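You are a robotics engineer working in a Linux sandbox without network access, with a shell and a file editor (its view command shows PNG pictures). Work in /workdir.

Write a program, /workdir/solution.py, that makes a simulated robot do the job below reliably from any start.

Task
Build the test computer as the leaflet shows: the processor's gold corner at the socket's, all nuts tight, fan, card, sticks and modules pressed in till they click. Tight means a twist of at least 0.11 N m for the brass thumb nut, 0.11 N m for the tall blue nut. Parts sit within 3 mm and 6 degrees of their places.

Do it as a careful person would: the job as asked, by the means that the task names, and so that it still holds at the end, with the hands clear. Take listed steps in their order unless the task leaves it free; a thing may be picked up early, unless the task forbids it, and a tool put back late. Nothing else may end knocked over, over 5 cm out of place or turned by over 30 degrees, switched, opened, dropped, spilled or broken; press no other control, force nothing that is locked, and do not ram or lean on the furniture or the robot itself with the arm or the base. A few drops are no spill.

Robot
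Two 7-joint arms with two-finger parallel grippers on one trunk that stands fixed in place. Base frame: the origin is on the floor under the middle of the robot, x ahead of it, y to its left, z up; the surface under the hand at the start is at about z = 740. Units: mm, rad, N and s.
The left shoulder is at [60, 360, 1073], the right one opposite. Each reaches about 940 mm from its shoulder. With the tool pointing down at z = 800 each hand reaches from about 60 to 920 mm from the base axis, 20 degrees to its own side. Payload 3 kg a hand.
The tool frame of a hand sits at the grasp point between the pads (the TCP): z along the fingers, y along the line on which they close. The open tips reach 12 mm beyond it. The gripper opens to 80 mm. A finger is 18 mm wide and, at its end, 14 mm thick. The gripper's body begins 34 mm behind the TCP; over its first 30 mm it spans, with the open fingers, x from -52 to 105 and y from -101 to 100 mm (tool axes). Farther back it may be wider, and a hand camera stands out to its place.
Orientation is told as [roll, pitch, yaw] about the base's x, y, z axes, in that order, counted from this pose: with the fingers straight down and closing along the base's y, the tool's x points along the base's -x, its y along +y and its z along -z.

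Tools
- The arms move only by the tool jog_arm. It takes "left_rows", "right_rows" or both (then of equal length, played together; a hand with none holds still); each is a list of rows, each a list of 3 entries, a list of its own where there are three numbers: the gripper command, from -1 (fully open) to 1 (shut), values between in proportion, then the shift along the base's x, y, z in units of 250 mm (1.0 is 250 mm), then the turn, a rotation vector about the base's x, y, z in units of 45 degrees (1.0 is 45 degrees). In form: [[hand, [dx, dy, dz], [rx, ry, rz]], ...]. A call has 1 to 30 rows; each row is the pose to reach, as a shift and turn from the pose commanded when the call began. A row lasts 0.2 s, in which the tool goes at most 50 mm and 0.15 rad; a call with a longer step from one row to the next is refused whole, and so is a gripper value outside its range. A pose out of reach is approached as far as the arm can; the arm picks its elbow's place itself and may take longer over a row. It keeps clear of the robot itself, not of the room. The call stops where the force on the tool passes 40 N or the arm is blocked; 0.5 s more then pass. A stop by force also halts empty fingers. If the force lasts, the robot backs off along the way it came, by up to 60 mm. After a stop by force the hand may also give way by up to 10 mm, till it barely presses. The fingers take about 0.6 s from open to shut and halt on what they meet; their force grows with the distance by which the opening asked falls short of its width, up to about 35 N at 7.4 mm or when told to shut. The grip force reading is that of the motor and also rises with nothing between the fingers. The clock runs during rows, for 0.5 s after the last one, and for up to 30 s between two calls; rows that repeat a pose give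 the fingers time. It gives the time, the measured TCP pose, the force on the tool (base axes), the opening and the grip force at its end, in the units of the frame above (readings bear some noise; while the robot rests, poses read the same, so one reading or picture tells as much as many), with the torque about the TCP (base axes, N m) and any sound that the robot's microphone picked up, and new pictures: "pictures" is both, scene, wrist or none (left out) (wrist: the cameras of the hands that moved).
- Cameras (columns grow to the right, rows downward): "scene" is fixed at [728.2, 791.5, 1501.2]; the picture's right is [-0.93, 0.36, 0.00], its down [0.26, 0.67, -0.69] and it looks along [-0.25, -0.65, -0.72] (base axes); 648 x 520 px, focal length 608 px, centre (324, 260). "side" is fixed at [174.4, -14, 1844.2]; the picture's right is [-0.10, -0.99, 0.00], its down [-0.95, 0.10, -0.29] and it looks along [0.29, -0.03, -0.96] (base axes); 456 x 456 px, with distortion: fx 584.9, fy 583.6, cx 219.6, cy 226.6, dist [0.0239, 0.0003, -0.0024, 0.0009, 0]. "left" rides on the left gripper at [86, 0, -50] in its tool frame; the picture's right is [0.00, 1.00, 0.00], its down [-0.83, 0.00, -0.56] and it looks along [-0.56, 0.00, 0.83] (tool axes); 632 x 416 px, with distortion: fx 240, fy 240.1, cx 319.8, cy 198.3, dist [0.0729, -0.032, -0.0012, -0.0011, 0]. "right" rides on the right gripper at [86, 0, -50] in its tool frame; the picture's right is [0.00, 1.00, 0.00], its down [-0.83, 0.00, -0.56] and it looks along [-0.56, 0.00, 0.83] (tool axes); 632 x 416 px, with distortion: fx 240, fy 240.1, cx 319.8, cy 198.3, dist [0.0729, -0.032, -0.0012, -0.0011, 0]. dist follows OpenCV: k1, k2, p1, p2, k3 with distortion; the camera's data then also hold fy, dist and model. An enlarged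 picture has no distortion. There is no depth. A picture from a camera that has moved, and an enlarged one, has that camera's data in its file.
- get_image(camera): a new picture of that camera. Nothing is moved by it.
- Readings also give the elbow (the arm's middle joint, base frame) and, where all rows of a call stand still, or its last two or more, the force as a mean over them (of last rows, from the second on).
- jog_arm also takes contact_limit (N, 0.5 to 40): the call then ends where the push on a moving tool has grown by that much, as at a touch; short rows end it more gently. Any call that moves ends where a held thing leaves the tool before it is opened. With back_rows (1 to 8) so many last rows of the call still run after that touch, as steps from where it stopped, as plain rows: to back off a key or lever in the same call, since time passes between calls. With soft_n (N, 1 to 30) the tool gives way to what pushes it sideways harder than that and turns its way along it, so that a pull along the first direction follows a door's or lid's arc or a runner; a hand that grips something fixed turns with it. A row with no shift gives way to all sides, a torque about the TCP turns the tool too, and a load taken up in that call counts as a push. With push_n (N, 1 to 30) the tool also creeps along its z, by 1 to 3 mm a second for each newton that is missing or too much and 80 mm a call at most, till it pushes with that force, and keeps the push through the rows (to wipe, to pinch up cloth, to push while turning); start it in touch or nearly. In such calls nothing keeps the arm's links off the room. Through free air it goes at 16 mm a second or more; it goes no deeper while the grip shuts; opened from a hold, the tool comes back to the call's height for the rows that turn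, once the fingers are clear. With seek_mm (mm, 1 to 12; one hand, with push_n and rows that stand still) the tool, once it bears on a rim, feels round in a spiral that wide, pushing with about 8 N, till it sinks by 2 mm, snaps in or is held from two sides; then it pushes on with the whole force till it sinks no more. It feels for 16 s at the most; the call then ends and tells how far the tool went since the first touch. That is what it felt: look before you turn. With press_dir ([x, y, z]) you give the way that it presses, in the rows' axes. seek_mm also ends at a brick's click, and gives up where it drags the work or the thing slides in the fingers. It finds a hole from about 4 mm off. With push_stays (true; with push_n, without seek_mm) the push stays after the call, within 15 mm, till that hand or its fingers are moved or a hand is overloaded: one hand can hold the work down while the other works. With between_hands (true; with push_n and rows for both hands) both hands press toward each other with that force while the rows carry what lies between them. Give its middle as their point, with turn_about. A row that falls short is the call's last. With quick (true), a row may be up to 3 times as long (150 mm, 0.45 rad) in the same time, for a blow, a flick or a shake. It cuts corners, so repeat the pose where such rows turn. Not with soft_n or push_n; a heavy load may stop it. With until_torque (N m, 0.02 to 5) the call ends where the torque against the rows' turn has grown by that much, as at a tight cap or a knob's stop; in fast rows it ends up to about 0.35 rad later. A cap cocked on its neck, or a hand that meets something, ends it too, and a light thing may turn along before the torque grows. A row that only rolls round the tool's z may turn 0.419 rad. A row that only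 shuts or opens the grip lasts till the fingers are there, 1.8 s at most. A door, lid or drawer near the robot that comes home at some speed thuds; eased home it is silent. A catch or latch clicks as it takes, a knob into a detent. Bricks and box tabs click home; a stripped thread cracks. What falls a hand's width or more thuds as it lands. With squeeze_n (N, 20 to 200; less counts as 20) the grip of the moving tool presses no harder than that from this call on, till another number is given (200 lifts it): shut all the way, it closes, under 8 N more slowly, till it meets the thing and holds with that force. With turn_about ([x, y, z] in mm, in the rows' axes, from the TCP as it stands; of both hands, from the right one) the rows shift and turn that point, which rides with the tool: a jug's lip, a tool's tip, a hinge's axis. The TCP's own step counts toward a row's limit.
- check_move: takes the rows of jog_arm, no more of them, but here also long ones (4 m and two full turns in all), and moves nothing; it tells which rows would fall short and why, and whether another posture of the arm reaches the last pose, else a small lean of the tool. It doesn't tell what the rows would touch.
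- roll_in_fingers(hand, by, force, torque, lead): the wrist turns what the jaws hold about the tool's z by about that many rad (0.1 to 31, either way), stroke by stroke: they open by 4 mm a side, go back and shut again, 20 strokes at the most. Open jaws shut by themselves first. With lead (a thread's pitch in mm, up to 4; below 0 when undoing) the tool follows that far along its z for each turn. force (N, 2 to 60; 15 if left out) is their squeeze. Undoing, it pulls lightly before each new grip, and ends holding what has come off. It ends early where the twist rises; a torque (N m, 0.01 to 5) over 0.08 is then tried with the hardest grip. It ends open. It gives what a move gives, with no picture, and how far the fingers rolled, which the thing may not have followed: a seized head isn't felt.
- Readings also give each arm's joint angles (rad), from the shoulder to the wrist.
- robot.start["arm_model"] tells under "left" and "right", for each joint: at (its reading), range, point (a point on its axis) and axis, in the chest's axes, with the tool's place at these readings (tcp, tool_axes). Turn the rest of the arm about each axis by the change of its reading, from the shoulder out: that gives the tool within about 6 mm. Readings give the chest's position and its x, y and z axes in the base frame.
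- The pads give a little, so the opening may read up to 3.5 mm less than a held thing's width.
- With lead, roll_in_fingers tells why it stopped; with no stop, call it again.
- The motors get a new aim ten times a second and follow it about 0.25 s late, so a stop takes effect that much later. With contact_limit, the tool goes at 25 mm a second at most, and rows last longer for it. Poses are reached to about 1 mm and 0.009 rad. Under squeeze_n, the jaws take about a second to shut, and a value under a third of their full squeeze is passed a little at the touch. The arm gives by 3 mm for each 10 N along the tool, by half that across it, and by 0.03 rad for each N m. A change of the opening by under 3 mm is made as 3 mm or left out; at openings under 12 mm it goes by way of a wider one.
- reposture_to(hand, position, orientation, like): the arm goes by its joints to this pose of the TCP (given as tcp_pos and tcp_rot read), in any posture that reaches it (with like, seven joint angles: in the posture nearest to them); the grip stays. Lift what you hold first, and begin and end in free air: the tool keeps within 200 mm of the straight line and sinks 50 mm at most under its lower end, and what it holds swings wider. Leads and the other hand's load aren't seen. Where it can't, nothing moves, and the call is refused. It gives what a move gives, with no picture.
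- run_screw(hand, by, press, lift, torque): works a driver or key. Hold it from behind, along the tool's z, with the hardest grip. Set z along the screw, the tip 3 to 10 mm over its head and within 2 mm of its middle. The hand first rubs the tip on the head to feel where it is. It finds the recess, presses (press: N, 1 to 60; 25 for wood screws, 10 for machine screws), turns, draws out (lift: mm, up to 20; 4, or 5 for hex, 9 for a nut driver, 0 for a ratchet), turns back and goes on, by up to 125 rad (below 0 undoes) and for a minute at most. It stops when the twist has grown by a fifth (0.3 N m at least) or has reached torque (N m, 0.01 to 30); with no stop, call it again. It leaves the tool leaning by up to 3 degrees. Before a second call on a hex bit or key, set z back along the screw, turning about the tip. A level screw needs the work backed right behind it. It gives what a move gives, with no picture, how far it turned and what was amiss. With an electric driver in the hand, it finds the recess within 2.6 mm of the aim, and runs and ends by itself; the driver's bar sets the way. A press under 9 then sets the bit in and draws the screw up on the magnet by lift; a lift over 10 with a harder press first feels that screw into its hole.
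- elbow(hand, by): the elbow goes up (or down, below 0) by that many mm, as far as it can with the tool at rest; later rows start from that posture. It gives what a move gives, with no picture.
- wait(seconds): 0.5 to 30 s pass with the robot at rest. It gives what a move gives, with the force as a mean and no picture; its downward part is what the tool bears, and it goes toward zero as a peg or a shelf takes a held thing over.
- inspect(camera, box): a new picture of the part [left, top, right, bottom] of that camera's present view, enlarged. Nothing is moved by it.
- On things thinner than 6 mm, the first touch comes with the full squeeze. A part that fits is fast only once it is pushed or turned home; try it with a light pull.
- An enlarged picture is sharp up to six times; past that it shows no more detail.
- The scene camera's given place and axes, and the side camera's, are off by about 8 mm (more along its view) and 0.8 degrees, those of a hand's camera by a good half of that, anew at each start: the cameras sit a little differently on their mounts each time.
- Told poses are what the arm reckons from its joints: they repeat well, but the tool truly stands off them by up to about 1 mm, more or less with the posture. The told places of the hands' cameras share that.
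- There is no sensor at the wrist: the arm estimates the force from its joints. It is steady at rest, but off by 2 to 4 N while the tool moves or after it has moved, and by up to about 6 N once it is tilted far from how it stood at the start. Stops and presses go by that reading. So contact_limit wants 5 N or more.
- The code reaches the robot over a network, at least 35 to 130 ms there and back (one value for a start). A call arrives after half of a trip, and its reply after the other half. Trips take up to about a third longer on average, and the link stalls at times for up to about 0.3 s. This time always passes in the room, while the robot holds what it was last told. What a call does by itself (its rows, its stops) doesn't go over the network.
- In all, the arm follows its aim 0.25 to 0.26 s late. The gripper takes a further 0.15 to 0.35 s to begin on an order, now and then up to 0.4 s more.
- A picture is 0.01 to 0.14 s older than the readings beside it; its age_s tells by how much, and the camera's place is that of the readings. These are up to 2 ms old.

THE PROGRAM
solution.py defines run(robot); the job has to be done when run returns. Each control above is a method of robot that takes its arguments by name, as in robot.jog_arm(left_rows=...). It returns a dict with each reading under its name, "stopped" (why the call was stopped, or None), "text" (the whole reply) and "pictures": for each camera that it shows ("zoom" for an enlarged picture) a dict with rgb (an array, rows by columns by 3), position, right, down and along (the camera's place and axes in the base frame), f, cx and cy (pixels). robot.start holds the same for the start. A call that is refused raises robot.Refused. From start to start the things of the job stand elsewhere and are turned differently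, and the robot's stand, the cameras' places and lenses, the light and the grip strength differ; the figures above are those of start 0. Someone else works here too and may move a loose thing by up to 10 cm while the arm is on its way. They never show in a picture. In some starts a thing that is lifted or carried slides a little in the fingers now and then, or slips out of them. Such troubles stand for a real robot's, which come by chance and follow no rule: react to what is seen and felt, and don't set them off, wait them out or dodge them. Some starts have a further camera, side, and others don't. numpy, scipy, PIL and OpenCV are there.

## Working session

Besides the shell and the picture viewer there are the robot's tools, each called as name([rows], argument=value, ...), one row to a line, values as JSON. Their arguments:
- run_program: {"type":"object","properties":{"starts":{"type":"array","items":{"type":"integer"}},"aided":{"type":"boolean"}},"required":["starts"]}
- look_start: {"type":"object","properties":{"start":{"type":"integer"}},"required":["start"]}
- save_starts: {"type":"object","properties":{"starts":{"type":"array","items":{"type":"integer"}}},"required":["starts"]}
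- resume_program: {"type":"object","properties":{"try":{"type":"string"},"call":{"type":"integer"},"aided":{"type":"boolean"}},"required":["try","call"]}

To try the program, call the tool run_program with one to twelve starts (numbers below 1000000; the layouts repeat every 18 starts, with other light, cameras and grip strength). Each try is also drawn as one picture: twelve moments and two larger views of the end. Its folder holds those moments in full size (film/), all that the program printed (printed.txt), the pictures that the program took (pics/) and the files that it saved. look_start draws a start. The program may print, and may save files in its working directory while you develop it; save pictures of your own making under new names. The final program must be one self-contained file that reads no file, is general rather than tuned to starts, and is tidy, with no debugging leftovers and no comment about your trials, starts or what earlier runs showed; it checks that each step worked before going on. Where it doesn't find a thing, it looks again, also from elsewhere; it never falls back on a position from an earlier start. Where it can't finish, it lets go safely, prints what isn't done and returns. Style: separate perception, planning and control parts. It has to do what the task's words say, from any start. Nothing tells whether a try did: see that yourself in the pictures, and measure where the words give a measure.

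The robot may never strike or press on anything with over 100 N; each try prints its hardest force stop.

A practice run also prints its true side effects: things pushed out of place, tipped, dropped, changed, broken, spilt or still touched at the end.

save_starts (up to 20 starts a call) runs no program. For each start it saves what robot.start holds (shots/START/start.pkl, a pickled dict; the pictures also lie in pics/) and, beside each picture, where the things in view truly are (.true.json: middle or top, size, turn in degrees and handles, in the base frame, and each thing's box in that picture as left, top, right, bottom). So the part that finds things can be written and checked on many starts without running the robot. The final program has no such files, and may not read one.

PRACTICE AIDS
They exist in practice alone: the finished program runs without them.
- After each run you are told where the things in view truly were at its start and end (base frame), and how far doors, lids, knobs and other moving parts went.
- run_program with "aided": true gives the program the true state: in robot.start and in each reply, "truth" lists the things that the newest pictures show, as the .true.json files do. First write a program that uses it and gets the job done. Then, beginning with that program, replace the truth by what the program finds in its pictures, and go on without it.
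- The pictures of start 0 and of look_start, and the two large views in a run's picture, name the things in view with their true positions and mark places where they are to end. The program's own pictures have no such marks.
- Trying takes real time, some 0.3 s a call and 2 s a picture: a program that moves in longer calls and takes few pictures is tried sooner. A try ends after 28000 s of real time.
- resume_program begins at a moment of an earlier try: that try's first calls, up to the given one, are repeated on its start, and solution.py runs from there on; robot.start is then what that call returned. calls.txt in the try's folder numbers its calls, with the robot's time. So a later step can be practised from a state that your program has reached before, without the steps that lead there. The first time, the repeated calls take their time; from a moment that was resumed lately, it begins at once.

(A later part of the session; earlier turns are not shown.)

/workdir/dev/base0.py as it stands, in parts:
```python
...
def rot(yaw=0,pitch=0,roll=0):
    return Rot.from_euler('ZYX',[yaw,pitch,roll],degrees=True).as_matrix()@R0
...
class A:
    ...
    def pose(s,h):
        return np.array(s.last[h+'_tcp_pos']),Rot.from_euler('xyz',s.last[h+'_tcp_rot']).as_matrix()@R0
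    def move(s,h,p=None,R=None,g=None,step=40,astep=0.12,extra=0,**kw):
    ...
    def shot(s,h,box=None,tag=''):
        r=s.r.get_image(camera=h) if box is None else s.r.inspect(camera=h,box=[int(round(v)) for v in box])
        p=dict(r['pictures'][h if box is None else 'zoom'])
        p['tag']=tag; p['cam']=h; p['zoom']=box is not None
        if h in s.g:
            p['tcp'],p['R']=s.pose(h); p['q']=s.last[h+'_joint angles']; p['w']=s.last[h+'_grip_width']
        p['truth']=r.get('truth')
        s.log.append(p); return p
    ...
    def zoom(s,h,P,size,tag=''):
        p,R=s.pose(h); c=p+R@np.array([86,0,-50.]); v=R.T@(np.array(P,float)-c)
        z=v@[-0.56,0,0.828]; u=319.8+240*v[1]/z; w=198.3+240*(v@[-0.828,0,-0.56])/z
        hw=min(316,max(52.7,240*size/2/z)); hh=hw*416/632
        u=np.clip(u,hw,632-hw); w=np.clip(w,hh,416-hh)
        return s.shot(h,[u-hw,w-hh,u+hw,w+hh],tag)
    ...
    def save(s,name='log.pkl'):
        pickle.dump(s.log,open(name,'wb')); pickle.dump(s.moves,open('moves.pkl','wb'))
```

```bash
cd /workdir; cat > dev/f0.py <<'EOF'
import pickle,cv2,numpy as np
L=[p for p in pickle.load(open('runs/007_start22/log.pkl','rb')) if p['tag']=='finger']
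o=[]
for k in (0,3,4):
    im=L[k]['rgb'][:,:,::-1]
    im=(255*(im/255.)**0.6).astype(np.uint8)
    im=cv2.resize(im,None,fx=1.5,fy=1.5,interpolation=cv2.INTER_CUBIC)
    for x in range(0,632,50): cv2.putText(im,str(x),(int(x*1.5),12),0,0.4,(0,255,255),1); cv2.line(im,(int(x*1.5),0),(int(x*1.5),5),(0,255,255))
    for y in range(0,415,50): cv2.putText(im,str(y),(6,int(y*1.5)+4),0,0.4,(0,255,255),1); cv2.line(im,(0,int(y*1.5)),(5,int(y*1.5)),(0,255,255))
    o.append(im)
o.append(cv2.resize(L[9]['rgb'][:,:,::-1],None,fx=1.5,fy=1.5))
cv2.imwrite('v/m.png',np.vstack([np.hstack(o[:2]),np.hstack(o[2:])]))
EOF
python3 dev/f0.py
```

```text
(no output)
```

View /workdir/v/m.png

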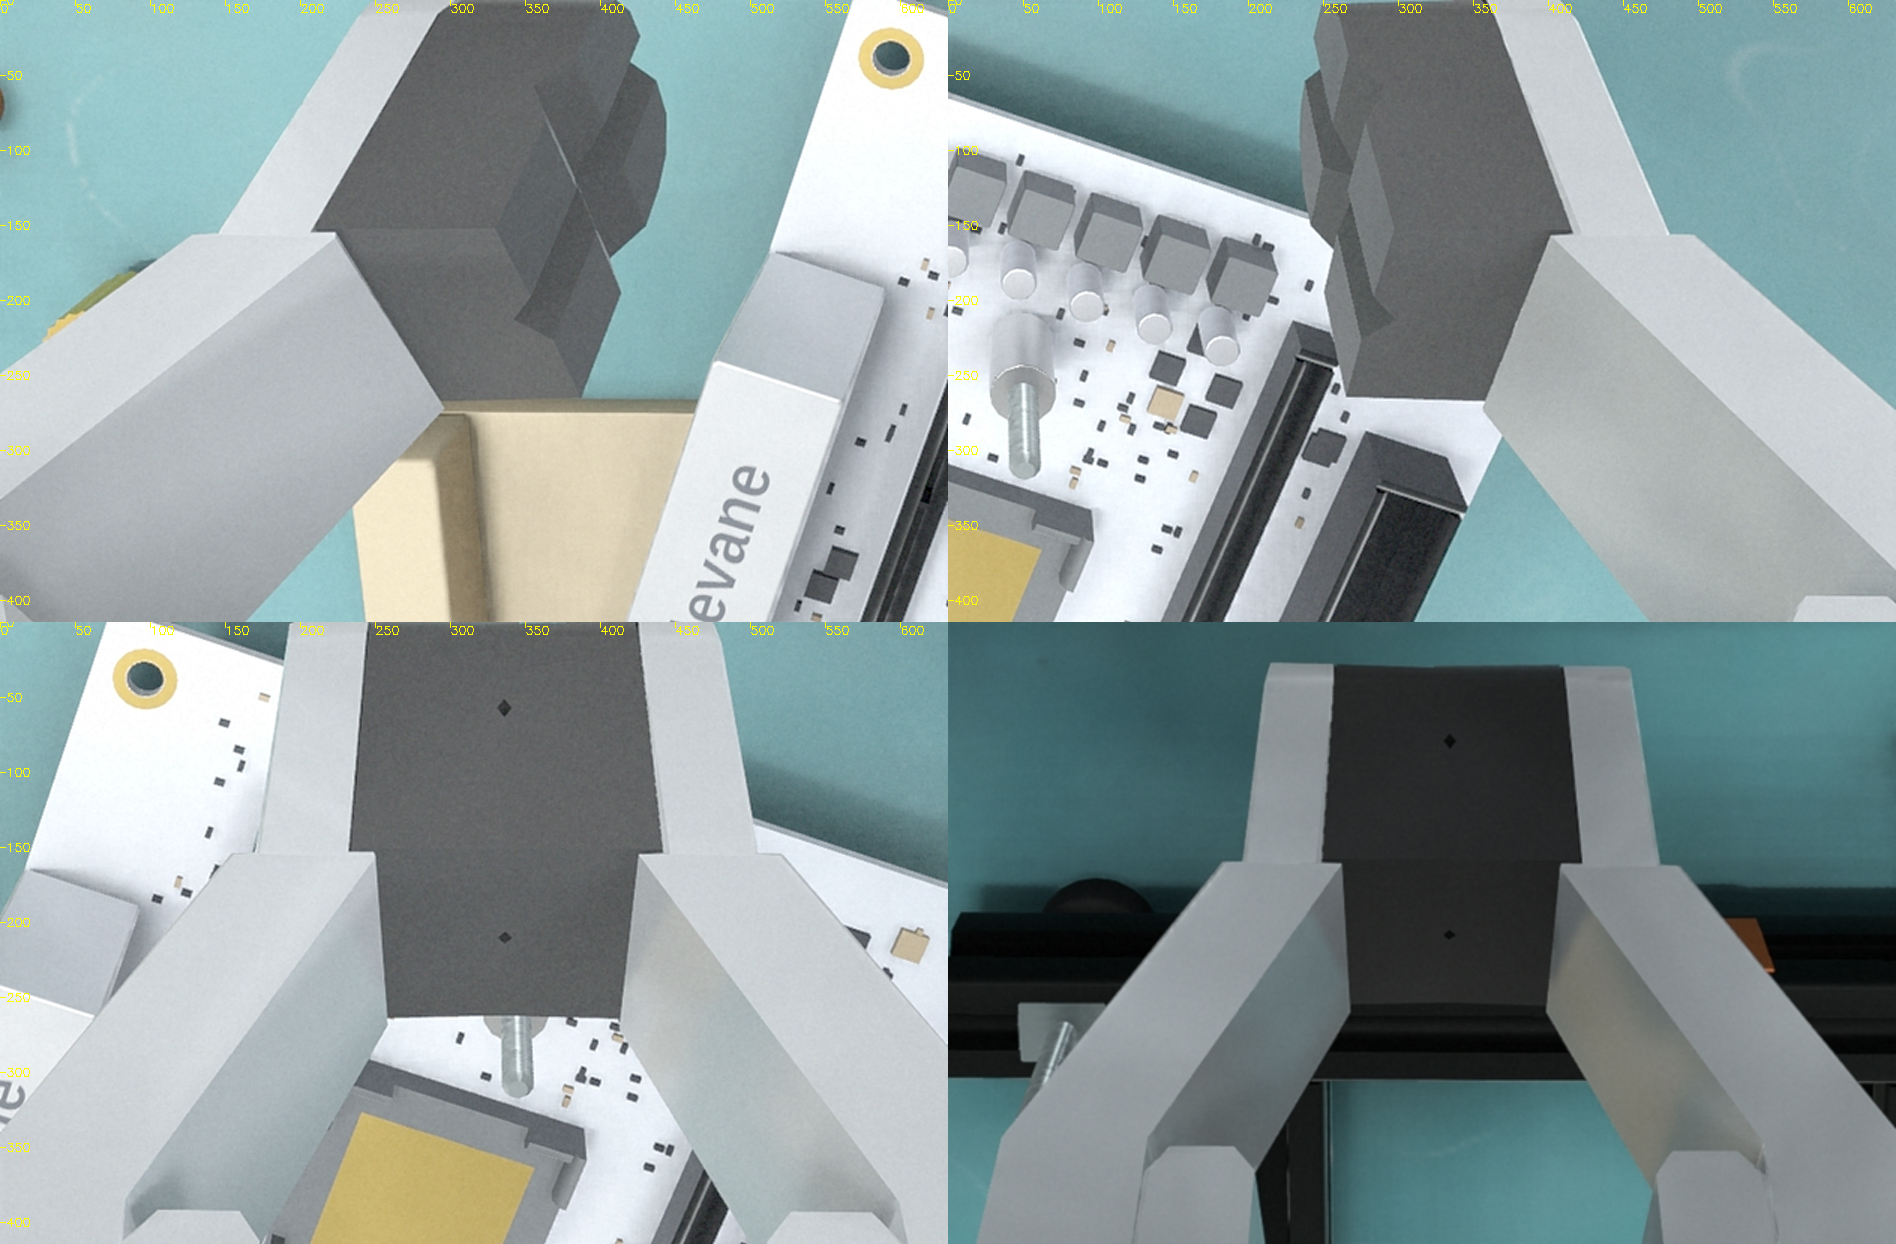

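```bash
cd /workdir; cat > dev/e5.py <<'EOF'
def run(robot):
    a=A(robot)
    T=robot.start['truth']
    s=max([t['centre'] for t in T if 'stick' in t['name']]); d=np.array([s[0]-717,s[1]+285,0])
    def cam(h,c,pitch,tag):
        R=rot(0,pitch); a.move(h,np.array(c)-R@np.array([86,0,-50.]),R); a.shot(h,[0,0,632,416],tag)
    def fingers(h):
        for g in (-1,0.7):
            a.move(h,g=g,extra=5); w=a.last[h+'_grip_width']
            p,R=a.pose(h)
            for k in ((-1,1) if g<0.5 else (0,)):
                a.zoom(h,p+R@np.array([0,k*(w/2+10),-8]),90,'finger')
        a.move(h,g=-1,extra=5)
    a.move('right',[480,-300,1050],rot(0))
    cam('left',[520,100,1180],19,'first')
    cam('left',d+[560,150,1090],22,'survey')
    a.shot('left',None,'raw'); a.shot('left',[200,100,500,297],'z2'); a.shot('left',[280,140,386,210],'z6')
    cam('left',d+[540,400,1090],22,'survey')
    cam('left',d+[620,470,1090],10,'survey')
    a.move('left',d+[620,440,910],rot(0,15)); fingers('left')
    a.move('left',[480,350,1050],rot(0))
    cam('right',d+[540,-60,1090],22,'survey')
    cam('right',d+[540,-320,1090],22,'survey')
    a.move('right',d+[640,-320,920],rot(0,12)); fingers('right')
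    a.save()
EOF
cat dev/base0.py dev/e5.py > solution.py
```

```text
(no output)
```

run_program(starts=[36,37,38,39,40,41,42,43,44,45,46,47], aided=true)

```text
start 36: the program ran to its end; ended at 36 s after 31 calls; force stops 0; side effects: none; picture: runs/008_start36/film.png
truly, at the start (base frame, mm): small mainboard middle [594.0, 414.0, 769.0], turned 40.0 degrees; orange board spacer middle [519.0, 255.0, 747.0], turned 14.0 degrees; orange board spacer middle [687.0, 189.0, 747.0], turned -91.0 degrees; orange board spacer middle [483.0, 198.0, 747.0], turned 45.0 degrees; small processor middle [573.0, -160.0, 757.0], turned -90.0 degrees; heat sink middle [474.0, -277.0, 755.0], turned -102.0 degrees; brass thumb nut middle [549.0, 182.0, 747.0], turned 173.0 degrees; brass thumb nut middle [439.0, 43.0, 747.0], turned -76.0 degrees; brass thumb nut middle [458.0, 104.0, 747.0], turned 125.0 degrees; brass thumb nut middle [499.0, 10.0, 747.0], turned 23.0 degrees; tall blue nut middle [430.0, -81.0, 749.0], turned -16.0 degrees; tall blue nut middle [448.0, -34.0, 749.0], turned -148.0 degrees; white sink fan middle [564.0, -283.0, 752.0], turned 117.0 degrees; blue memory stick middle [717.0, -285.0, 762.0], turned -90.0 degrees; blue memory stick middle [675.0, -285.0, 762.0], turned -90.0 degrees; green network card middle [675.0, -152.0, 776.0], turned -90.0 degrees
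truly, at the end (base frame, mm): small mainboard middle [594.0, 414.0, 769.0], turned 40.0 degrees; orange board spacer middle [519.0, 255.0, 747.0], turned 14.0 degrees; orange board spacer middle [687.0, 189.0, 747.0], turned -91.0 degrees; orange board spacer middle [483.0, 198.0, 747.0], turned 45.0 degrees; small processor middle [573.0, -160.0, 757.0], turned -90.0 degrees; heat sink middle [474.0, -277.0, 755.0], turned -102.0 degrees; brass thumb nut middle [549.0, 182.0, 747.0], turned 173.0 degrees; brass thumb nut middle [439.0, 43.0, 747.0], turned -76.0 degrees; brass thumb nut middle [458.0, 104.0, 747.0], turned 125.0 degrees; brass thumb nut middle [499.0, 10.0, 747.0], turned 23.0 degrees; tall blue nut middle [430.0, -81.0, 749.0], turned -16.0 degrees; tall blue nut middle [448.0, -34.0, 749.0], turned -148.0 degrees; white sink fan middle [564.0, -283.0, 752.0], turned 117.0 degrees; blue memory stick middle [717.0, -285.0, 762.0], turned -90.0 degrees; blue memory stick middle [675.0, -285.0, 762.0], turned -90.0 degrees; green network card middle [675.0, -152.0, 776.0], turned -90.0 degrees

start 37: the program ran to its end; ended at 34 s after 31 calls; force stops 0; side effects: none; picture: runs/008_start37/film.png
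truly, at the start (base frame, mm): small mainboard middle [542.0, 294.0, 772.0], turned 114.0 degrees; orange board spacer middle [570.0, 160.0, 747.0], turned 84.0 degrees; orange board spacer middle [439.0, 121.0, 747.0], turned 81.0 degrees; small processor middle [573.0, -210.0, 757.0], turned -90.0 degrees; heat sink middle [548.0, -500.0, 755.0], turned 69.0 degrees; brass thumb nut middle [447.0, 271.0, 747.0], turned 149.0 degrees; brass thumb nut middle [469.0, 164.0, 747.0], turned -169.0 degrees; brass thumb nut middle [464.0, 20.0, 747.0], turned 5.0 degrees; brass thumb nut middle [506.0, 41.0, 747.0], turned -32.0 degrees; tall blue nut middle [466.0, -64.0, 755.0], turned -110.0 degrees; tall blue nut middle [462.0, -150.0, 749.0], turned 85.0 degrees; white sink fan middle [572.0, -297.0, 752.0], turned -81.0 degrees; blue memory stick middle [717.0, -335.0, 762.0], turned -90.0 degrees; blue memory stick middle [675.0, -335.0, 762.0], turned -90.0 degrees; green network card middle [675.0, -202.0, 776.0], turned -90.0 degrees; yellow power module middle [623.0, -370.0, 764.0], turned -90.0 degrees
truly, at the end (base frame, mm): small mainboard middle [542.0, 294.0, 772.0], turned 114.0 degrees; orange board spacer middle [570.0, 160.0, 747.0], turned 84.0 degrees; orange board spacer middle [439.0, 121.0, 747.0], turned 81.0 degrees; small processor middle [573.0, -210.0, 757.0], turned -90.0 degrees; heat sink middle [548.0, -500.0, 755.0], turned 69.0 degrees; brass thumb nut middle [447.0, 271.0, 747.0], turned 149.0 degrees; brass thumb nut middle [469.0, 164.0, 747.0], turned -169.0 degrees; brass thumb nut middle [464.0, 20.0, 747.0], turned 5.0 degrees; brass thumb nut middle [506.0, 41.0, 747.0], turned -32.0 degrees; tall blue nut middle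 [466.0, -64.0, 755.0], turned -110.0 degrees; tall blue nut middle [462.0, -150.0, 749.0], turned 85.0 degrees; white sink fan middle [572.0, -297.0, 752.0], turned -81.0 degrees; blue memory stick middle [717.0, -335.0, 762.0], turned -90.0 degrees; blue memory stick middle [675.0, -335.0, 762.0], turned -90.0 degrees; green network card middle [675.0, -202.0, 776.0], turned -90.0 degrees; yellow power module middle [623.0, -370.0, 764.0], turned -90.0 degrees

start 38: the program ran to its end; ended at 31 s after 31 calls; force stops 0; side effects: none; picture: runs/008_start38/film.png
truly, at the start (base frame, mm): small mainboard middle [699.0, 326.0, 770.0], turned -81.0 degrees; orange board spacer middle [495.0, 168.0, 747.0], turned -155.0 degrees; orange board spacer middle [468.0, 384.0, 747.0], turned 166.0 degrees; orange board spacer middle [430.0, 31.0, 747.0], turned 138.0 degrees; orange board spacer middle [515.0, 222.0, 747.0], turned -162.0 degrees; small processor middle [574.0, -211.0, 757.0], turned -85.0 degrees; heat sink middle [464.0, -296.0, 755.0], turned 179.0 degrees; brass thumb nut middle [559.0, 161.0, 747.0], turned -106.0 degrees; brass thumb nut middle [485.0, 51.0, 747.0], turned -118.0 degrees; brass thumb nut middle [428.0, -22.0, 747.0], turned -108.0 degrees; brass thumb nut middle [484.0, 102.0, 747.0], turned -95.0 degrees; tall blue nut middle [499.0, -122.0, 749.0], turned -102.0 degrees; tall blue nut middle [482.0, -179.0, 749.0], turned 131.0 degrees; white sink fan middle [571.0, -314.0, 752.0], turned -86.0 degrees; blue memory stick middle [717.0, -335.0, 762.0], turned -90.0 degrees; blue memory stick middle [675.0, -335.0, 762.0], turned -90.0 degrees
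truly, at the end (base frame, mm): small mainboard middle [699.0, 326.0, 770.0], turned -81.0 degrees; orange board spacer middle [495.0, 168.0, 747.0], turned -155.0 degrees; orange board spacer middle [468.0, 384.0, 747.0], turned 166.0 degrees; orange board spacer middle [430.0, 31.0, 747.0], turned 138.0 degrees; orange board spacer middle [515.0, 222.0, 747.0], turned -162.0 degrees; small processor middle [574.0, -211.0, 757.0], turned -85.0 degrees; heat sink middle [464.0, -296.0, 755.0], turned 179.0 degrees; brass thumb nut middle [559.0, 161.0, 747.0], turned -106.0 degrees; brass thumb nut middle [485.0, 51.0, 747.0], turned -118.0 degrees; brass thumb nut middle [428.0, -22.0, 747.0], turned -108.0 degrees; brass thumb nut middle [484.0, 102.0, 747.0], turned -95.0 degrees; tall blue nut middle [499.0, -122.0, 749.0], turned -102.0 degrees; tall blue nut middle [482.0, -179.0, 749.0], turned 131.0 degrees; white sink fan middle [571.0, -314.0, 752.0], turned -86.0 degrees; blue memory stick middle [717.0, -335.0, 762.0], turned -90.0 degrees; blue memory stick middle [675.0, -335.0, 762.0], turned -90.0 degrees

start 39: the program ran to its end; ended at 32 s after 31 calls; force stops 0; side effects: none; picture: runs/008_start39/film.png
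truly, at the start (base frame, mm): small mainboard middle [484.0, 242.0, 771.0], turned -10.0 degrees; orange board spacer middle [677.0, 195.0, 747.0], turned 171.0 degrees; orange board spacer middle [553.0, 365.0, 747.0], turned -87.0 degrees; orange board spacer middle [407.0, 341.0, 747.0], turned -119.0 degrees; small processor middle [523.0, -210.0, 757.0], turned -90.0 degrees; heat sink middle [417.0, -283.0, 755.0], turned -41.0 degrees; brass thumb nut middle [443.0, 108.0, 747.0], turned -78.0 degrees; brass thumb nut middle [457.0, 69.0, 747.0], turned -96.0 degrees; brass thumb nut middle [409.0, 60.0, 747.0], turned -56.0 degrees; brass thumb nut middle [455.0, -9.0, 747.0], turned 113.0 degrees; tall blue nut middle [448.0, -56.0, 755.0], turned -68.0 degrees; tall blue nut middle [422.0, -146.0, 749.0], turned 171.0 degrees; white sink fan middle [520.0, -300.0, 752.0], turned -90.0 degrees; blue memory stick middle [667.0, -335.0, 762.0], turned -90.0 degrees; blue memory stick middle [625.0, -335.0, 762.0], turned -90.0 degrees; green network card middle [625.0, -202.0, 776.0], turned -90.0 degrees
truly, at the end (base frame, mm): small mainboard middle [484.0, 242.0, 771.0], turned -10.0 degrees; orange board spacer middle [677.0, 195.0, 747.0], turned 171.0 degrees; orange board spacer middle [553.0, 365.0, 747.0], turned -87.0 degrees; orange board spacer middle [407.0, 341.0, 747.0], turned -119.0 degrees; small processor middle [523.0, -210.0, 757.0], turned -90.0 degrees; heat sink middle [417.0, -283.0, 755.0], turned -41.0 degrees; brass thumb nut middle [443.0, 108.0, 747.0], turned -78.0 degrees; brass thumb nut middle [457.0, 69.0, 747.0], turned -96.0 degrees; brass thumb nut middle [409.0, 60.0, 747.0], turned -56.0 degrees; brass thumb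 nut middle [455.0, -9.0, 747.0], turned 113.0 degrees; tall blue nut middle [448.0, -56.0, 755.0], turned -68.0 degrees; tall blue nut middle [422.0, -146.0, 749.0], turned 171.0 degrees; white sink fan middle [520.0, -300.0, 752.0], turned -90.0 degrees; blue memory stick middle [667.0, -335.0, 762.0], turned -90.0 degrees; blue memory stick middle [625.0, -335.0, 762.0], turned -90.0 degrees; green network card middle [625.0, -202.0, 776.0], turned -90.0 degrees

start 40: the program ran to its end; ended at 34 s after 31 calls; force stops 0; side effects: none; picture: runs/008_start40/film.png
truly, at the start (base frame, mm): small mainboard middle [658.0, 381.0, 772.0], turned 160.0 degrees; orange board spacer middle [674.0, 184.0, 747.0], turned 101.0 degrees; orange board spacer middle [560.0, 170.0, 747.0], turned 20.0 degrees; orange board spacer middle [482.0, 265.0, 747.0], turned -75.0 degrees; orange board spacer middle [807.0, 385.0, 747.0], turned -117.0 degrees; small processor middle [623.0, -160.0, 757.0], turned -90.0 degrees; heat sink middle [513.0, -330.0, 755.0], turned 109.0 degrees; brass thumb nut middle [601.0, 200.0, 747.0], turned -174.0 degrees; brass thumb nut middle [511.0, 40.0, 747.0], turned -104.0 degrees; brass thumb nut middle [499.0, 175.0, 747.0], turned -56.0 degrees; brass thumb nut middle [560.0, 98.0, 747.0], turned -101.0 degrees; tall blue nut middle [466.0, 41.0, 749.0], turned 121.0 degrees; tall blue nut middle [524.0, -103.0, 749.0], turned -9.0 degrees; white sink fan middle [622.0, -226.0, 752.0], turned -98.0 degrees; blue memory stick middle [767.0, -285.0, 762.0], turned -90.0 degrees; blue memory stick middle [725.0, -285.0, 762.0], turned -90.0 degrees
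truly, at the end (base frame, mm): small mainboard middle [658.0, 381.0, 772.0], turned 160.0 degrees; orange board spacer middle [674.0, 184.0, 747.0], turned 101.0 degrees; orange board spacer middle [560.0, 170.0, 747.0], turned 20.0 degrees; orange board spacer middle [482.0, 265.0, 747.0], turned -75.0 degrees; orange board spacer middle [807.0, 385.0, 747.0], turned -117.0 degrees; small processor middle [623.0, -160.0, 757.0], turned -90.0 degrees; heat sink middle [513.0, -330.0, 755.0], turned 109.0 degrees; brass thumb nut middle [601.0, 200.0, 747.0], turned -174.0 degrees; brass thumb nut middle [511.0, 40.0, 747.0], turned -104.0 degrees; brass thumb nut middle [499.0, 175.0, 747.0], turned -56.0 degrees; brass thumb nut middle [560.0, 98.0, 747.0], turned -101.0 degrees; tall blue nut middle [466.0, 41.0, 749.0], turned 121.0 degrees; tall blue nut middle [524.0, -103.0, 749.0], turned -9.0 degrees; white sink fan middle [622.0, -226.0, 752.0], turned -98.0 degrees; blue memory stick middle [767.0, -285.0, 762.0], turned -90.0 degrees; blue memory stick middle [725.0, -285.0, 762.0], turned -90.0 degrees

start 41: the program ran to its end; ended at 32 s after 31 calls; force stops 0; side effects: none; picture: runs/008_start41/film.png
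truly, at the start (base frame, mm): small mainboard middle [582.0, 303.0, 768.0], turned -161.0 degrees; orange board spacer middle [637.0, 204.0, 747.0], turned -93.0 degrees; orange board spacer middle [557.0, 412.0, 747.0], turned -145.0 degrees; orange board spacer middle [524.0, 385.0, 747.0], turned 165.0 degrees; orange board spacer middle [610.0, 451.0, 747.0], turned -9.0 degrees; small processor middle [623.0, -160.0, 757.0], turned -90.0 degrees; heat sink middle [510.0, -237.0, 755.0], turned 11.0 degrees; brass thumb nut middle [471.0, 164.0, 747.0], turned 177.0 degrees; brass thumb nut middle [466.0, 128.0, 747.0], turned -54.0 degrees; brass thumb nut middle [519.0, 82.0, 747.0], turned 77.0 degrees; brass thumb nut middle [535.0, 15.0, 747.0], turned -90.0 degrees; tall blue nut middle [502.0, -46.0, 749.0], turned 39.0 degrees; tall blue nut middle [510.0, -99.0, 749.0], turned 34.0 degrees; white sink fan middle [620.0, -250.0, 752.0], turned -90.0 degrees; blue memory stick middle [767.0, -285.0, 762.0], turned -90.0 degrees; blue memory stick middle [725.0, -285.0, 762.0], turned -90.0 degrees
truly, at the end (base frame, mm): small mainboard middle [582.0, 303.0, 768.0], turned -161.0 degrees; orange board spacer middle [637.0, 204.0, 747.0], turned -93.0 degrees; orange board spacer middle [557.0, 412.0, 747.0], turned -145.0 degrees; orange board spacer middle [524.0, 385.0, 747.0], turned 165.0 degrees; orange board spacer middle [610.0, 451.0, 747.0], turned -9.0 degrees; small processor middle [623.0, -160.0, 757.0], turned -90.0 degrees; heat sink middle [510.0, -237.0, 755.0], turned 11.0 degrees; brass thumb nut middle [471.0, 164.0, 747.0], turned 177.0 degrees; brass thumb nut middle [466.0, 128.0, 747.0], turned -54.0 degrees; brass thumb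 nut middle [519.0, 82.0, 747.0], turned 77.0 degrees; brass thumb nut middle [535.0, 15.0, 747.0], turned -90.0 degrees; tall blue nut middle [502.0, -46.0, 749.0], turned 39.0 degrees; tall blue nut middle [510.0, -99.0, 749.0], turned 34.0 degrees; white sink fan middle [620.0, -250.0, 752.0], turned -90.0 degrees; blue memory stick middle [767.0, -285.0, 762.0], turned -90.0 degrees; blue memory stick middle [725.0, -285.0, 762.0], turned -90.0 degrees

start 42: the program ran to its end; ended at 33 s after 31 calls; force stops 0; side effects: none; picture: runs/008_start42/film.png
truly, at the start (base frame, mm): small mainboard middle [454.0, 246.0, 765.0], turned 89.0 degrees; orange board spacer middle [568.0, 76.0, 747.0], turned 127.0 degrees; orange board spacer middle [404.0, 114.0, 747.0], turned 77.0 degrees; orange board spacer middle [669.0, 200.0, 747.0], turned -137.0 degrees; orange board spacer middle [383.0, 6.0, 747.0], turned -43.0 degrees; small processor middle [523.0, -260.0, 757.0], turned -90.0 degrees; heat sink middle [408.0, -328.0, 755.0], turned 125.0 degrees; brass thumb nut middle [504.0, 94.0, 747.0], turned 163.0 degrees; brass thumb nut middle [457.0, 48.0, 747.0], turned -26.0 degrees; brass thumb nut middle [446.0, -36.0, 747.0], turned -86.0 degrees; brass thumb nut middle [415.0, 43.0, 747.0], turned -1.0 degrees; tall blue nut middle [451.0, -181.0, 749.0], turned -45.0 degrees; tall blue nut middle [365.0, -121.0, 749.0], turned 76.0 degrees; white sink fan middle [524.0, -376.0, 752.0], turned -93.0 degrees; blue memory stick middle [667.0, -385.0, 762.0], turned -90.0 degrees; blue memory stick middle [625.0, -385.0, 762.0], turned -90.0 degrees
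truly, at the end (base frame, mm): small mainboard middle [454.0, 246.0, 765.0], turned 89.0 degrees; orange board spacer middle [568.0, 76.0, 747.0], turned 127.0 degrees; orange board spacer middle [404.0, 114.0, 747.0], turned 77.0 degrees; orange board spacer middle [669.0, 200.0, 747.0], turned -137.0 degrees; orange board spacer middle [383.0, 6.0, 747.0], turned -43.0 degrees; small processor middle [523.0, -260.0, 757.0], turned -90.0 degrees; heat sink middle [408.0, -328.0, 755.0], turned 125.0 degrees; brass thumb nut middle [504.0, 94.0, 747.0], turned 163.0 degrees; brass thumb nut middle [457.0, 48.0, 747.0], turned -26.0 degrees; brass thumb nut middle [446.0, -36.0, 747.0], turned -86.0 degrees; brass thumb nut middle [415.0, 43.0, 747.0], turned -1.0 degrees; tall blue nut middle [451.0, -181.0, 749.0], turned -45.0 degrees; tall blue nut middle [365.0, -121.0, 749.0], turned 76.0 degrees; white sink fan middle [524.0, -376.0, 752.0], turned -93.0 degrees; blue memory stick middle [667.0, -385.0, 762.0], turned -90.0 degrees; blue memory stick middle [625.0, -385.0, 762.0], turned -90.0 degrees

start 43: the program ran to its end; ended at 31 s after 31 calls; force stops 0; side effects: none; picture: runs/008_start43/film.png
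truly, at the start (base frame, mm): small mainboard middle [517.0, 312.0, 768.0], turned -110.0 degrees; orange board spacer middle [399.0, 89.0, 747.0], turned -153.0 degrees; orange board spacer middle [693.0, 225.0, 747.0], turned -109.0 degrees; orange board spacer middle [546.0, 96.0, 747.0], turned -30.0 degrees; small processor middle [528.0, -259.0, 757.0], turned -84.0 degrees; heat sink middle [411.0, -292.0, 755.0], turned -85.0 degrees; brass thumb nut middle [389.0, -23.0, 747.0], turned 42.0 degrees; brass thumb nut middle [392.0, 23.0, 747.0], turned -103.0 degrees; brass thumb nut middle [449.0, 27.0, 747.0], turned -25.0 degrees; brass thumb nut middle [417.0, -87.0, 747.0], turned -72.0 degrees; tall blue nut middle [462.0, -149.0, 749.0], turned 35.0 degrees; tall blue nut middle [404.0, -156.0, 749.0], turned 90.0 degrees; white sink fan middle [495.0, -368.0, 752.0], turned 77.0 degrees; blue memory stick middle [667.0, -385.0, 762.0], turned -90.0 degrees; blue memory stick middle [625.0, -385.0, 762.0], turned -90.0 degrees; green network card middle [625.0, -252.0, 776.0], turned -90.0 degrees
truly, at the end (base frame, mm): small mainboard middle [517.0, 312.0, 768.0], turned -110.0 degrees; orange board spacer middle [399.0, 89.0, 747.0], turned -153.0 degrees; orange board spacer middle [693.0, 225.0, 747.0], turned -109.0 degrees; orange board spacer middle [546.0, 96.0, 747.0], turned -30.0 degrees; small processor middle [528.0, -259.0, 757.0], turned -84.0 degrees; heat sink middle [411.0, -292.0, 755.0], turned -85.0 degrees; brass thumb nut middle [389.0, -23.0, 747.0], turned 42.0 degrees; brass thumb nut middle [392.0, 23.0, 747.0], turned -103.0 degrees; brass thumb nut middle [449.0, 27.0, 747.0], turned -25.0 degrees; brass thumb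 nut middle [417.0, -87.0, 747.0], turned -72.0 degrees; tall blue nut middle [462.0, -149.0, 749.0], turned 35.0 degrees; tall blue nut middle [404.0, -156.0, 749.0], turned 90.0 degrees; white sink fan middle [495.0, -368.0, 752.0], turned 77.0 degrees; blue memory stick middle [667.0, -385.0, 762.0], turned -90.0 degrees; blue memory stick middle [625.0, -385.0, 762.0], turned -90.0 degrees; green network card middle [625.0, -252.0, 776.0], turned -90.0 degrees

start 44: the program ran to its end; ended at 32 s after 31 calls; force stops 0; side effects: none; picture: runs/008_start44/film.png
truly, at the start (base frame, mm): small mainboard middle [738.0, 298.0, 772.0], turned 93.0 degrees; orange board spacer middle [593.0, 97.0, 747.0], turned 107.0 degrees; orange board spacer middle [541.0, 351.0, 747.0], turned -45.0 degrees; orange board spacer middle [549.0, -62.0, 747.0], turned 51.0 degrees; small processor middle [674.0, -213.0, 757.0], turned -89.0 degrees; heat sink middle [574.0, -272.0, 755.0], turned 89.0 degrees; brass thumb nut middle [567.0, 227.0, 747.0], turned 164.0 degrees; brass thumb nut middle [524.0, 73.0, 747.0], turned -57.0 degrees; brass thumb nut middle [582.0, -121.0, 747.0], turned -98.0 degrees; brass thumb nut middle [599.0, -71.0, 747.0], turned 39.0 degrees; tall blue nut middle [538.0, -131.0, 749.0], turned -118.0 degrees; tall blue nut middle [598.0, -181.0, 749.0], turned 18.0 degrees; white sink fan middle [665.0, -309.0, 752.0], turned -88.0 degrees; blue memory stick middle [817.0, -335.0, 762.0], turned -90.0 degrees; blue memory stick middle [775.0, -335.0, 762.0], turned -90.0 degrees; green network card middle [775.0, -202.0, 776.0], turned -90.0 degrees
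truly, at the end (base frame, mm): small mainboard middle [738.0, 298.0, 772.0], turned 93.0 degrees; orange board spacer middle [593.0, 97.0, 747.0], turned 107.0 degrees; orange board spacer middle [541.0, 351.0, 747.0], turned -45.0 degrees; orange board spacer middle [549.0, -62.0, 747.0], turned 51.0 degrees; small processor middle [674.0, -213.0, 757.0], turned -89.0 degrees; heat sink middle [574.0, -272.0, 755.0], turned 89.0 degrees; brass thumb nut middle [567.0, 227.0, 747.0], turned 164.0 degrees; brass thumb nut middle [524.0, 73.0, 747.0], turned -57.0 degrees; brass thumb nut middle [582.0, -121.0, 747.0], turned -98.0 degrees; brass thumb nut middle [599.0, -71.0, 747.0], turned 39.0 degrees; tall blue nut middle [538.0, -131.0, 749.0], turned -118.0 degrees; tall blue nut middle [598.0, -181.0, 749.0], turned 18.0 degrees; white sink fan middle [665.0, -309.0, 752.0], turned -88.0 degrees; blue memory stick middle [817.0, -335.0, 762.0], turned -90.0 degrees; blue memory stick middle [775.0, -335.0, 762.0], turned -90.0 degrees; green network card middle [775.0, -202.0, 776.0], turned -90.0 degrees

start 45: the program ran to its end; ended at 32 s after 31 calls; force stops 0; side effects: none; picture: runs/008_start45/film.png
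truly, at the start (base frame, mm): small mainboard middle [581.0, 295.0, 772.0], turned -154.0 degrees; orange board spacer middle [459.0, 115.0, 747.0], turned 20.0 degrees; orange board spacer middle [525.0, 176.0, 747.0], turned 105.0 degrees; orange board spacer middle [534.0, 126.0, 747.0], turned 18.0 degrees; small processor middle [575.0, -260.0, 757.0], turned -88.0 degrees; heat sink middle [468.0, -356.0, 755.0], turned 79.0 degrees; brass thumb nut middle [480.0, 39.0, 747.0], turned -42.0 degrees; brass thumb nut middle [471.0, -85.0, 747.0], turned -22.0 degrees; brass thumb nut middle [526.0, 83.0, 747.0], turned -105.0 degrees; brass thumb nut middle [494.0, -26.0, 747.0], turned -169.0 degrees; tall blue nut middle [460.0, -129.0, 749.0], turned 179.0 degrees; tall blue nut middle [474.0, -216.0, 749.0], turned -159.0 degrees; white sink fan middle [571.0, -326.0, 752.0], turned -93.0 degrees; blue memory stick middle [717.0, -385.0, 762.0], turned -90.0 degrees; blue memory stick middle [675.0, -385.0, 762.0], turned -90.0 degrees; green network card middle [675.0, -252.0, 776.0], turned -90.0 degrees
truly, at the end (base frame, mm): small mainboard middle [581.0, 295.0, 772.0], turned -154.0 degrees; orange board spacer middle [459.0, 115.0, 747.0], turned 20.0 degrees; orange board spacer middle [525.0, 176.0, 747.0], turned 105.0 degrees; orange board spacer middle [534.0, 126.0, 747.0], turned 18.0 degrees; small processor middle [575.0, -260.0, 757.0], turned -88.0 degrees; heat sink middle [468.0, -356.0, 755.0], turned 79.0 degrees; brass thumb nut middle [480.0, 39.0, 747.0], turned -42.0 degrees; brass thumb nut middle [471.0, -85.0, 747.0], turned -22.0 degrees; brass thumb nut middle [526.0, 83.0, 747.0], turned -105.0 degrees; brass thumb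 nut middle [494.0, -26.0, 747.0], turned -169.0 degrees; tall blue nut middle [460.0, -129.0, 749.0], turned 179.0 degrees; tall blue nut middle [474.0, -216.0, 749.0], turned -159.0 degrees; white sink fan middle [571.0, -326.0, 752.0], turned -93.0 degrees; blue memory stick middle [717.0, -385.0, 762.0], turned -90.0 degrees; blue memory stick middle [675.0, -385.0, 762.0], turned -90.0 degrees; green network card middle [675.0, -252.0, 776.0], turned -90.0 degrees

start 46: the program ran to its end; ended at 36 s after 31 calls; force stops 0; side effects: none; picture: runs/008_start46/film.png
truly, at the start (base frame, mm): small mainboard middle [740.0, 210.0, 772.0], turned -2.0 degrees; orange board spacer middle [597.0, 26.0, 747.0], turned 100.0 degrees; orange board spacer middle [626.0, 264.0, 747.0], turned -132.0 degrees; orange board spacer middle [611.0, 70.0, 747.0], turned -154.0 degrees; orange board spacer middle [553.0, -62.0, 747.0], turned 94.0 degrees; small processor middle [673.0, -310.0, 757.0], turned -90.0 degrees; heat sink middle [558.0, -427.0, 755.0], turned 90.0 degrees; brass thumb nut middle [683.0, 43.0, 747.0], turned -144.0 degrees; brass thumb nut middle [546.0, -130.0, 747.0], turned 20.0 degrees; brass thumb nut middle [602.0, -32.0, 747.0], turned -5.0 degrees; brass thumb nut middle [590.0, -177.0, 747.0], turned 93.0 degrees; tall blue nut middle [538.0, -187.0, 749.0], turned 66.0 degrees; tall blue nut middle [587.0, -312.0, 749.0], turned -8.0 degrees; white sink fan middle [671.0, -378.0, 752.0], turned -90.0 degrees; blue memory stick middle [817.0, -435.0, 762.0], turned -90.0 degrees; blue memory stick middle [775.0, -435.0, 762.0], turned -90.0 degrees
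truly, at the end (base frame, mm): small mainboard middle [740.0, 210.0, 772.0], turned -2.0 degrees; orange board spacer middle [597.0, 26.0, 747.0], turned 100.0 degrees; orange board spacer middle [626.0, 264.0, 747.0], turned -132.0 degrees; orange board spacer middle [611.0, 70.0, 747.0], turned -154.0 degrees; orange board spacer middle [553.0, -62.0, 747.0], turned 94.0 degrees; small processor middle [673.0, -310.0, 757.0], turned -90.0 degrees; heat sink middle [558.0, -427.0, 755.0], turned 90.0 degrees; brass thumb nut middle [683.0, 43.0, 747.0], turned -144.0 degrees; brass thumb nut middle [546.0, -130.0, 747.0], turned 20.0 degrees; brass thumb nut middle [602.0, -32.0, 747.0], turned -5.0 degrees; brass thumb nut middle [590.0, -177.0, 747.0], turned 93.0 degrees; tall blue nut middle [538.0, -187.0, 749.0], turned 66.0 degrees; tall blue nut middle [587.0, -312.0, 749.0], turned -8.0 degrees; white sink fan middle [671.0, -378.0, 752.0], turned -90.0 degrees; blue memory stick middle [817.0, -435.0, 762.0], turned -90.0 degrees; blue memory stick middle [775.0, -435.0, 762.0], turned -90.0 degrees

start 47: the program ran to its end; ended at 31 s after 31 calls; force stops 0; side effects: none; picture: runs/008_start47/film.png
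truly, at the start (base frame, mm): small mainboard middle [537.0, 365.0, 772.0], turned 129.0 degrees; orange board spacer middle [713.0, 328.0, 747.0], turned 4.0 degrees; orange board spacer middle [440.0, 237.0, 747.0], turned -129.0 degrees; small processor middle [522.0, -161.0, 757.0], turned -92.0 degrees; heat sink middle [473.0, -421.0, 755.0], turned 8.0 degrees; brass thumb nut middle [480.0, 211.0, 747.0], turned 128.0 degrees; brass thumb nut middle [400.0, 48.0, 747.0], turned -63.0 degrees; brass thumb nut middle [455.0, 85.0, 747.0], turned 59.0 degrees; brass thumb nut middle [389.0, -2.0, 747.0], turned 168.0 degrees; tall blue nut middle [447.0, 31.0, 755.0], turned -85.0 degrees; tall blue nut middle [390.0, -49.0, 749.0], turned -151.0 degrees; white sink fan middle [492.0, -238.0, 752.0], turned -109.0 degrees; blue memory stick middle [667.0, -285.0, 762.0], turned -90.0 degrees; blue memory stick middle [625.0, -285.0, 762.0], turned -90.0 degrees; green network card middle [625.0, -152.0, 776.0], turned -90.0 degrees; yellow power module middle [580.0, -374.0, 751.0], turned -10.0 degrees
truly, at the end (base frame, mm): small mainboard middle [537.0, 365.0, 772.0], turned 129.0 degrees; orange board spacer middle [713.0, 328.0, 747.0], turned 4.0 degrees; orange board spacer middle [440.0, 237.0, 747.0], turned -129.0 degrees; small processor middle [522.0, -161.0, 757.0], turned -92.0 degrees; heat sink middle [473.0, -421.0, 755.0], turned 8.0 degrees; brass thumb nut middle [480.0, 211.0, 747.0], turned 128.0 degrees; brass thumb nut middle [400.0, 48.0, 747.0], turned -63.0 degrees; brass thumb nut middle [455.0, 85.0, 747.0], turned 59.0 degrees; brass thumb nut middle [389.0, -2.0, 747.0], turned 168.0 degrees; tall blue nut middle [447.0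, 31.0, 755.0], turned -85.0 degrees; tall blue nut middle [390.0, -49.0, 749.0], turned -151.0 degrees; white sink fan middle [492.0, -238.0, 752.0], turned -109.0 degrees; blue memory stick middle [667.0, -285.0, 762.0], turned -90.0 degrees; blue memory stick middle [625.0, -285.0, 762.0], turned -90.0 degrees; green network card middle [625.0, -152.0, 776.0], turned -90.0 degrees; yellow power module middle [580.0, -374.0, 751.0], turned -10.0 degrees
```

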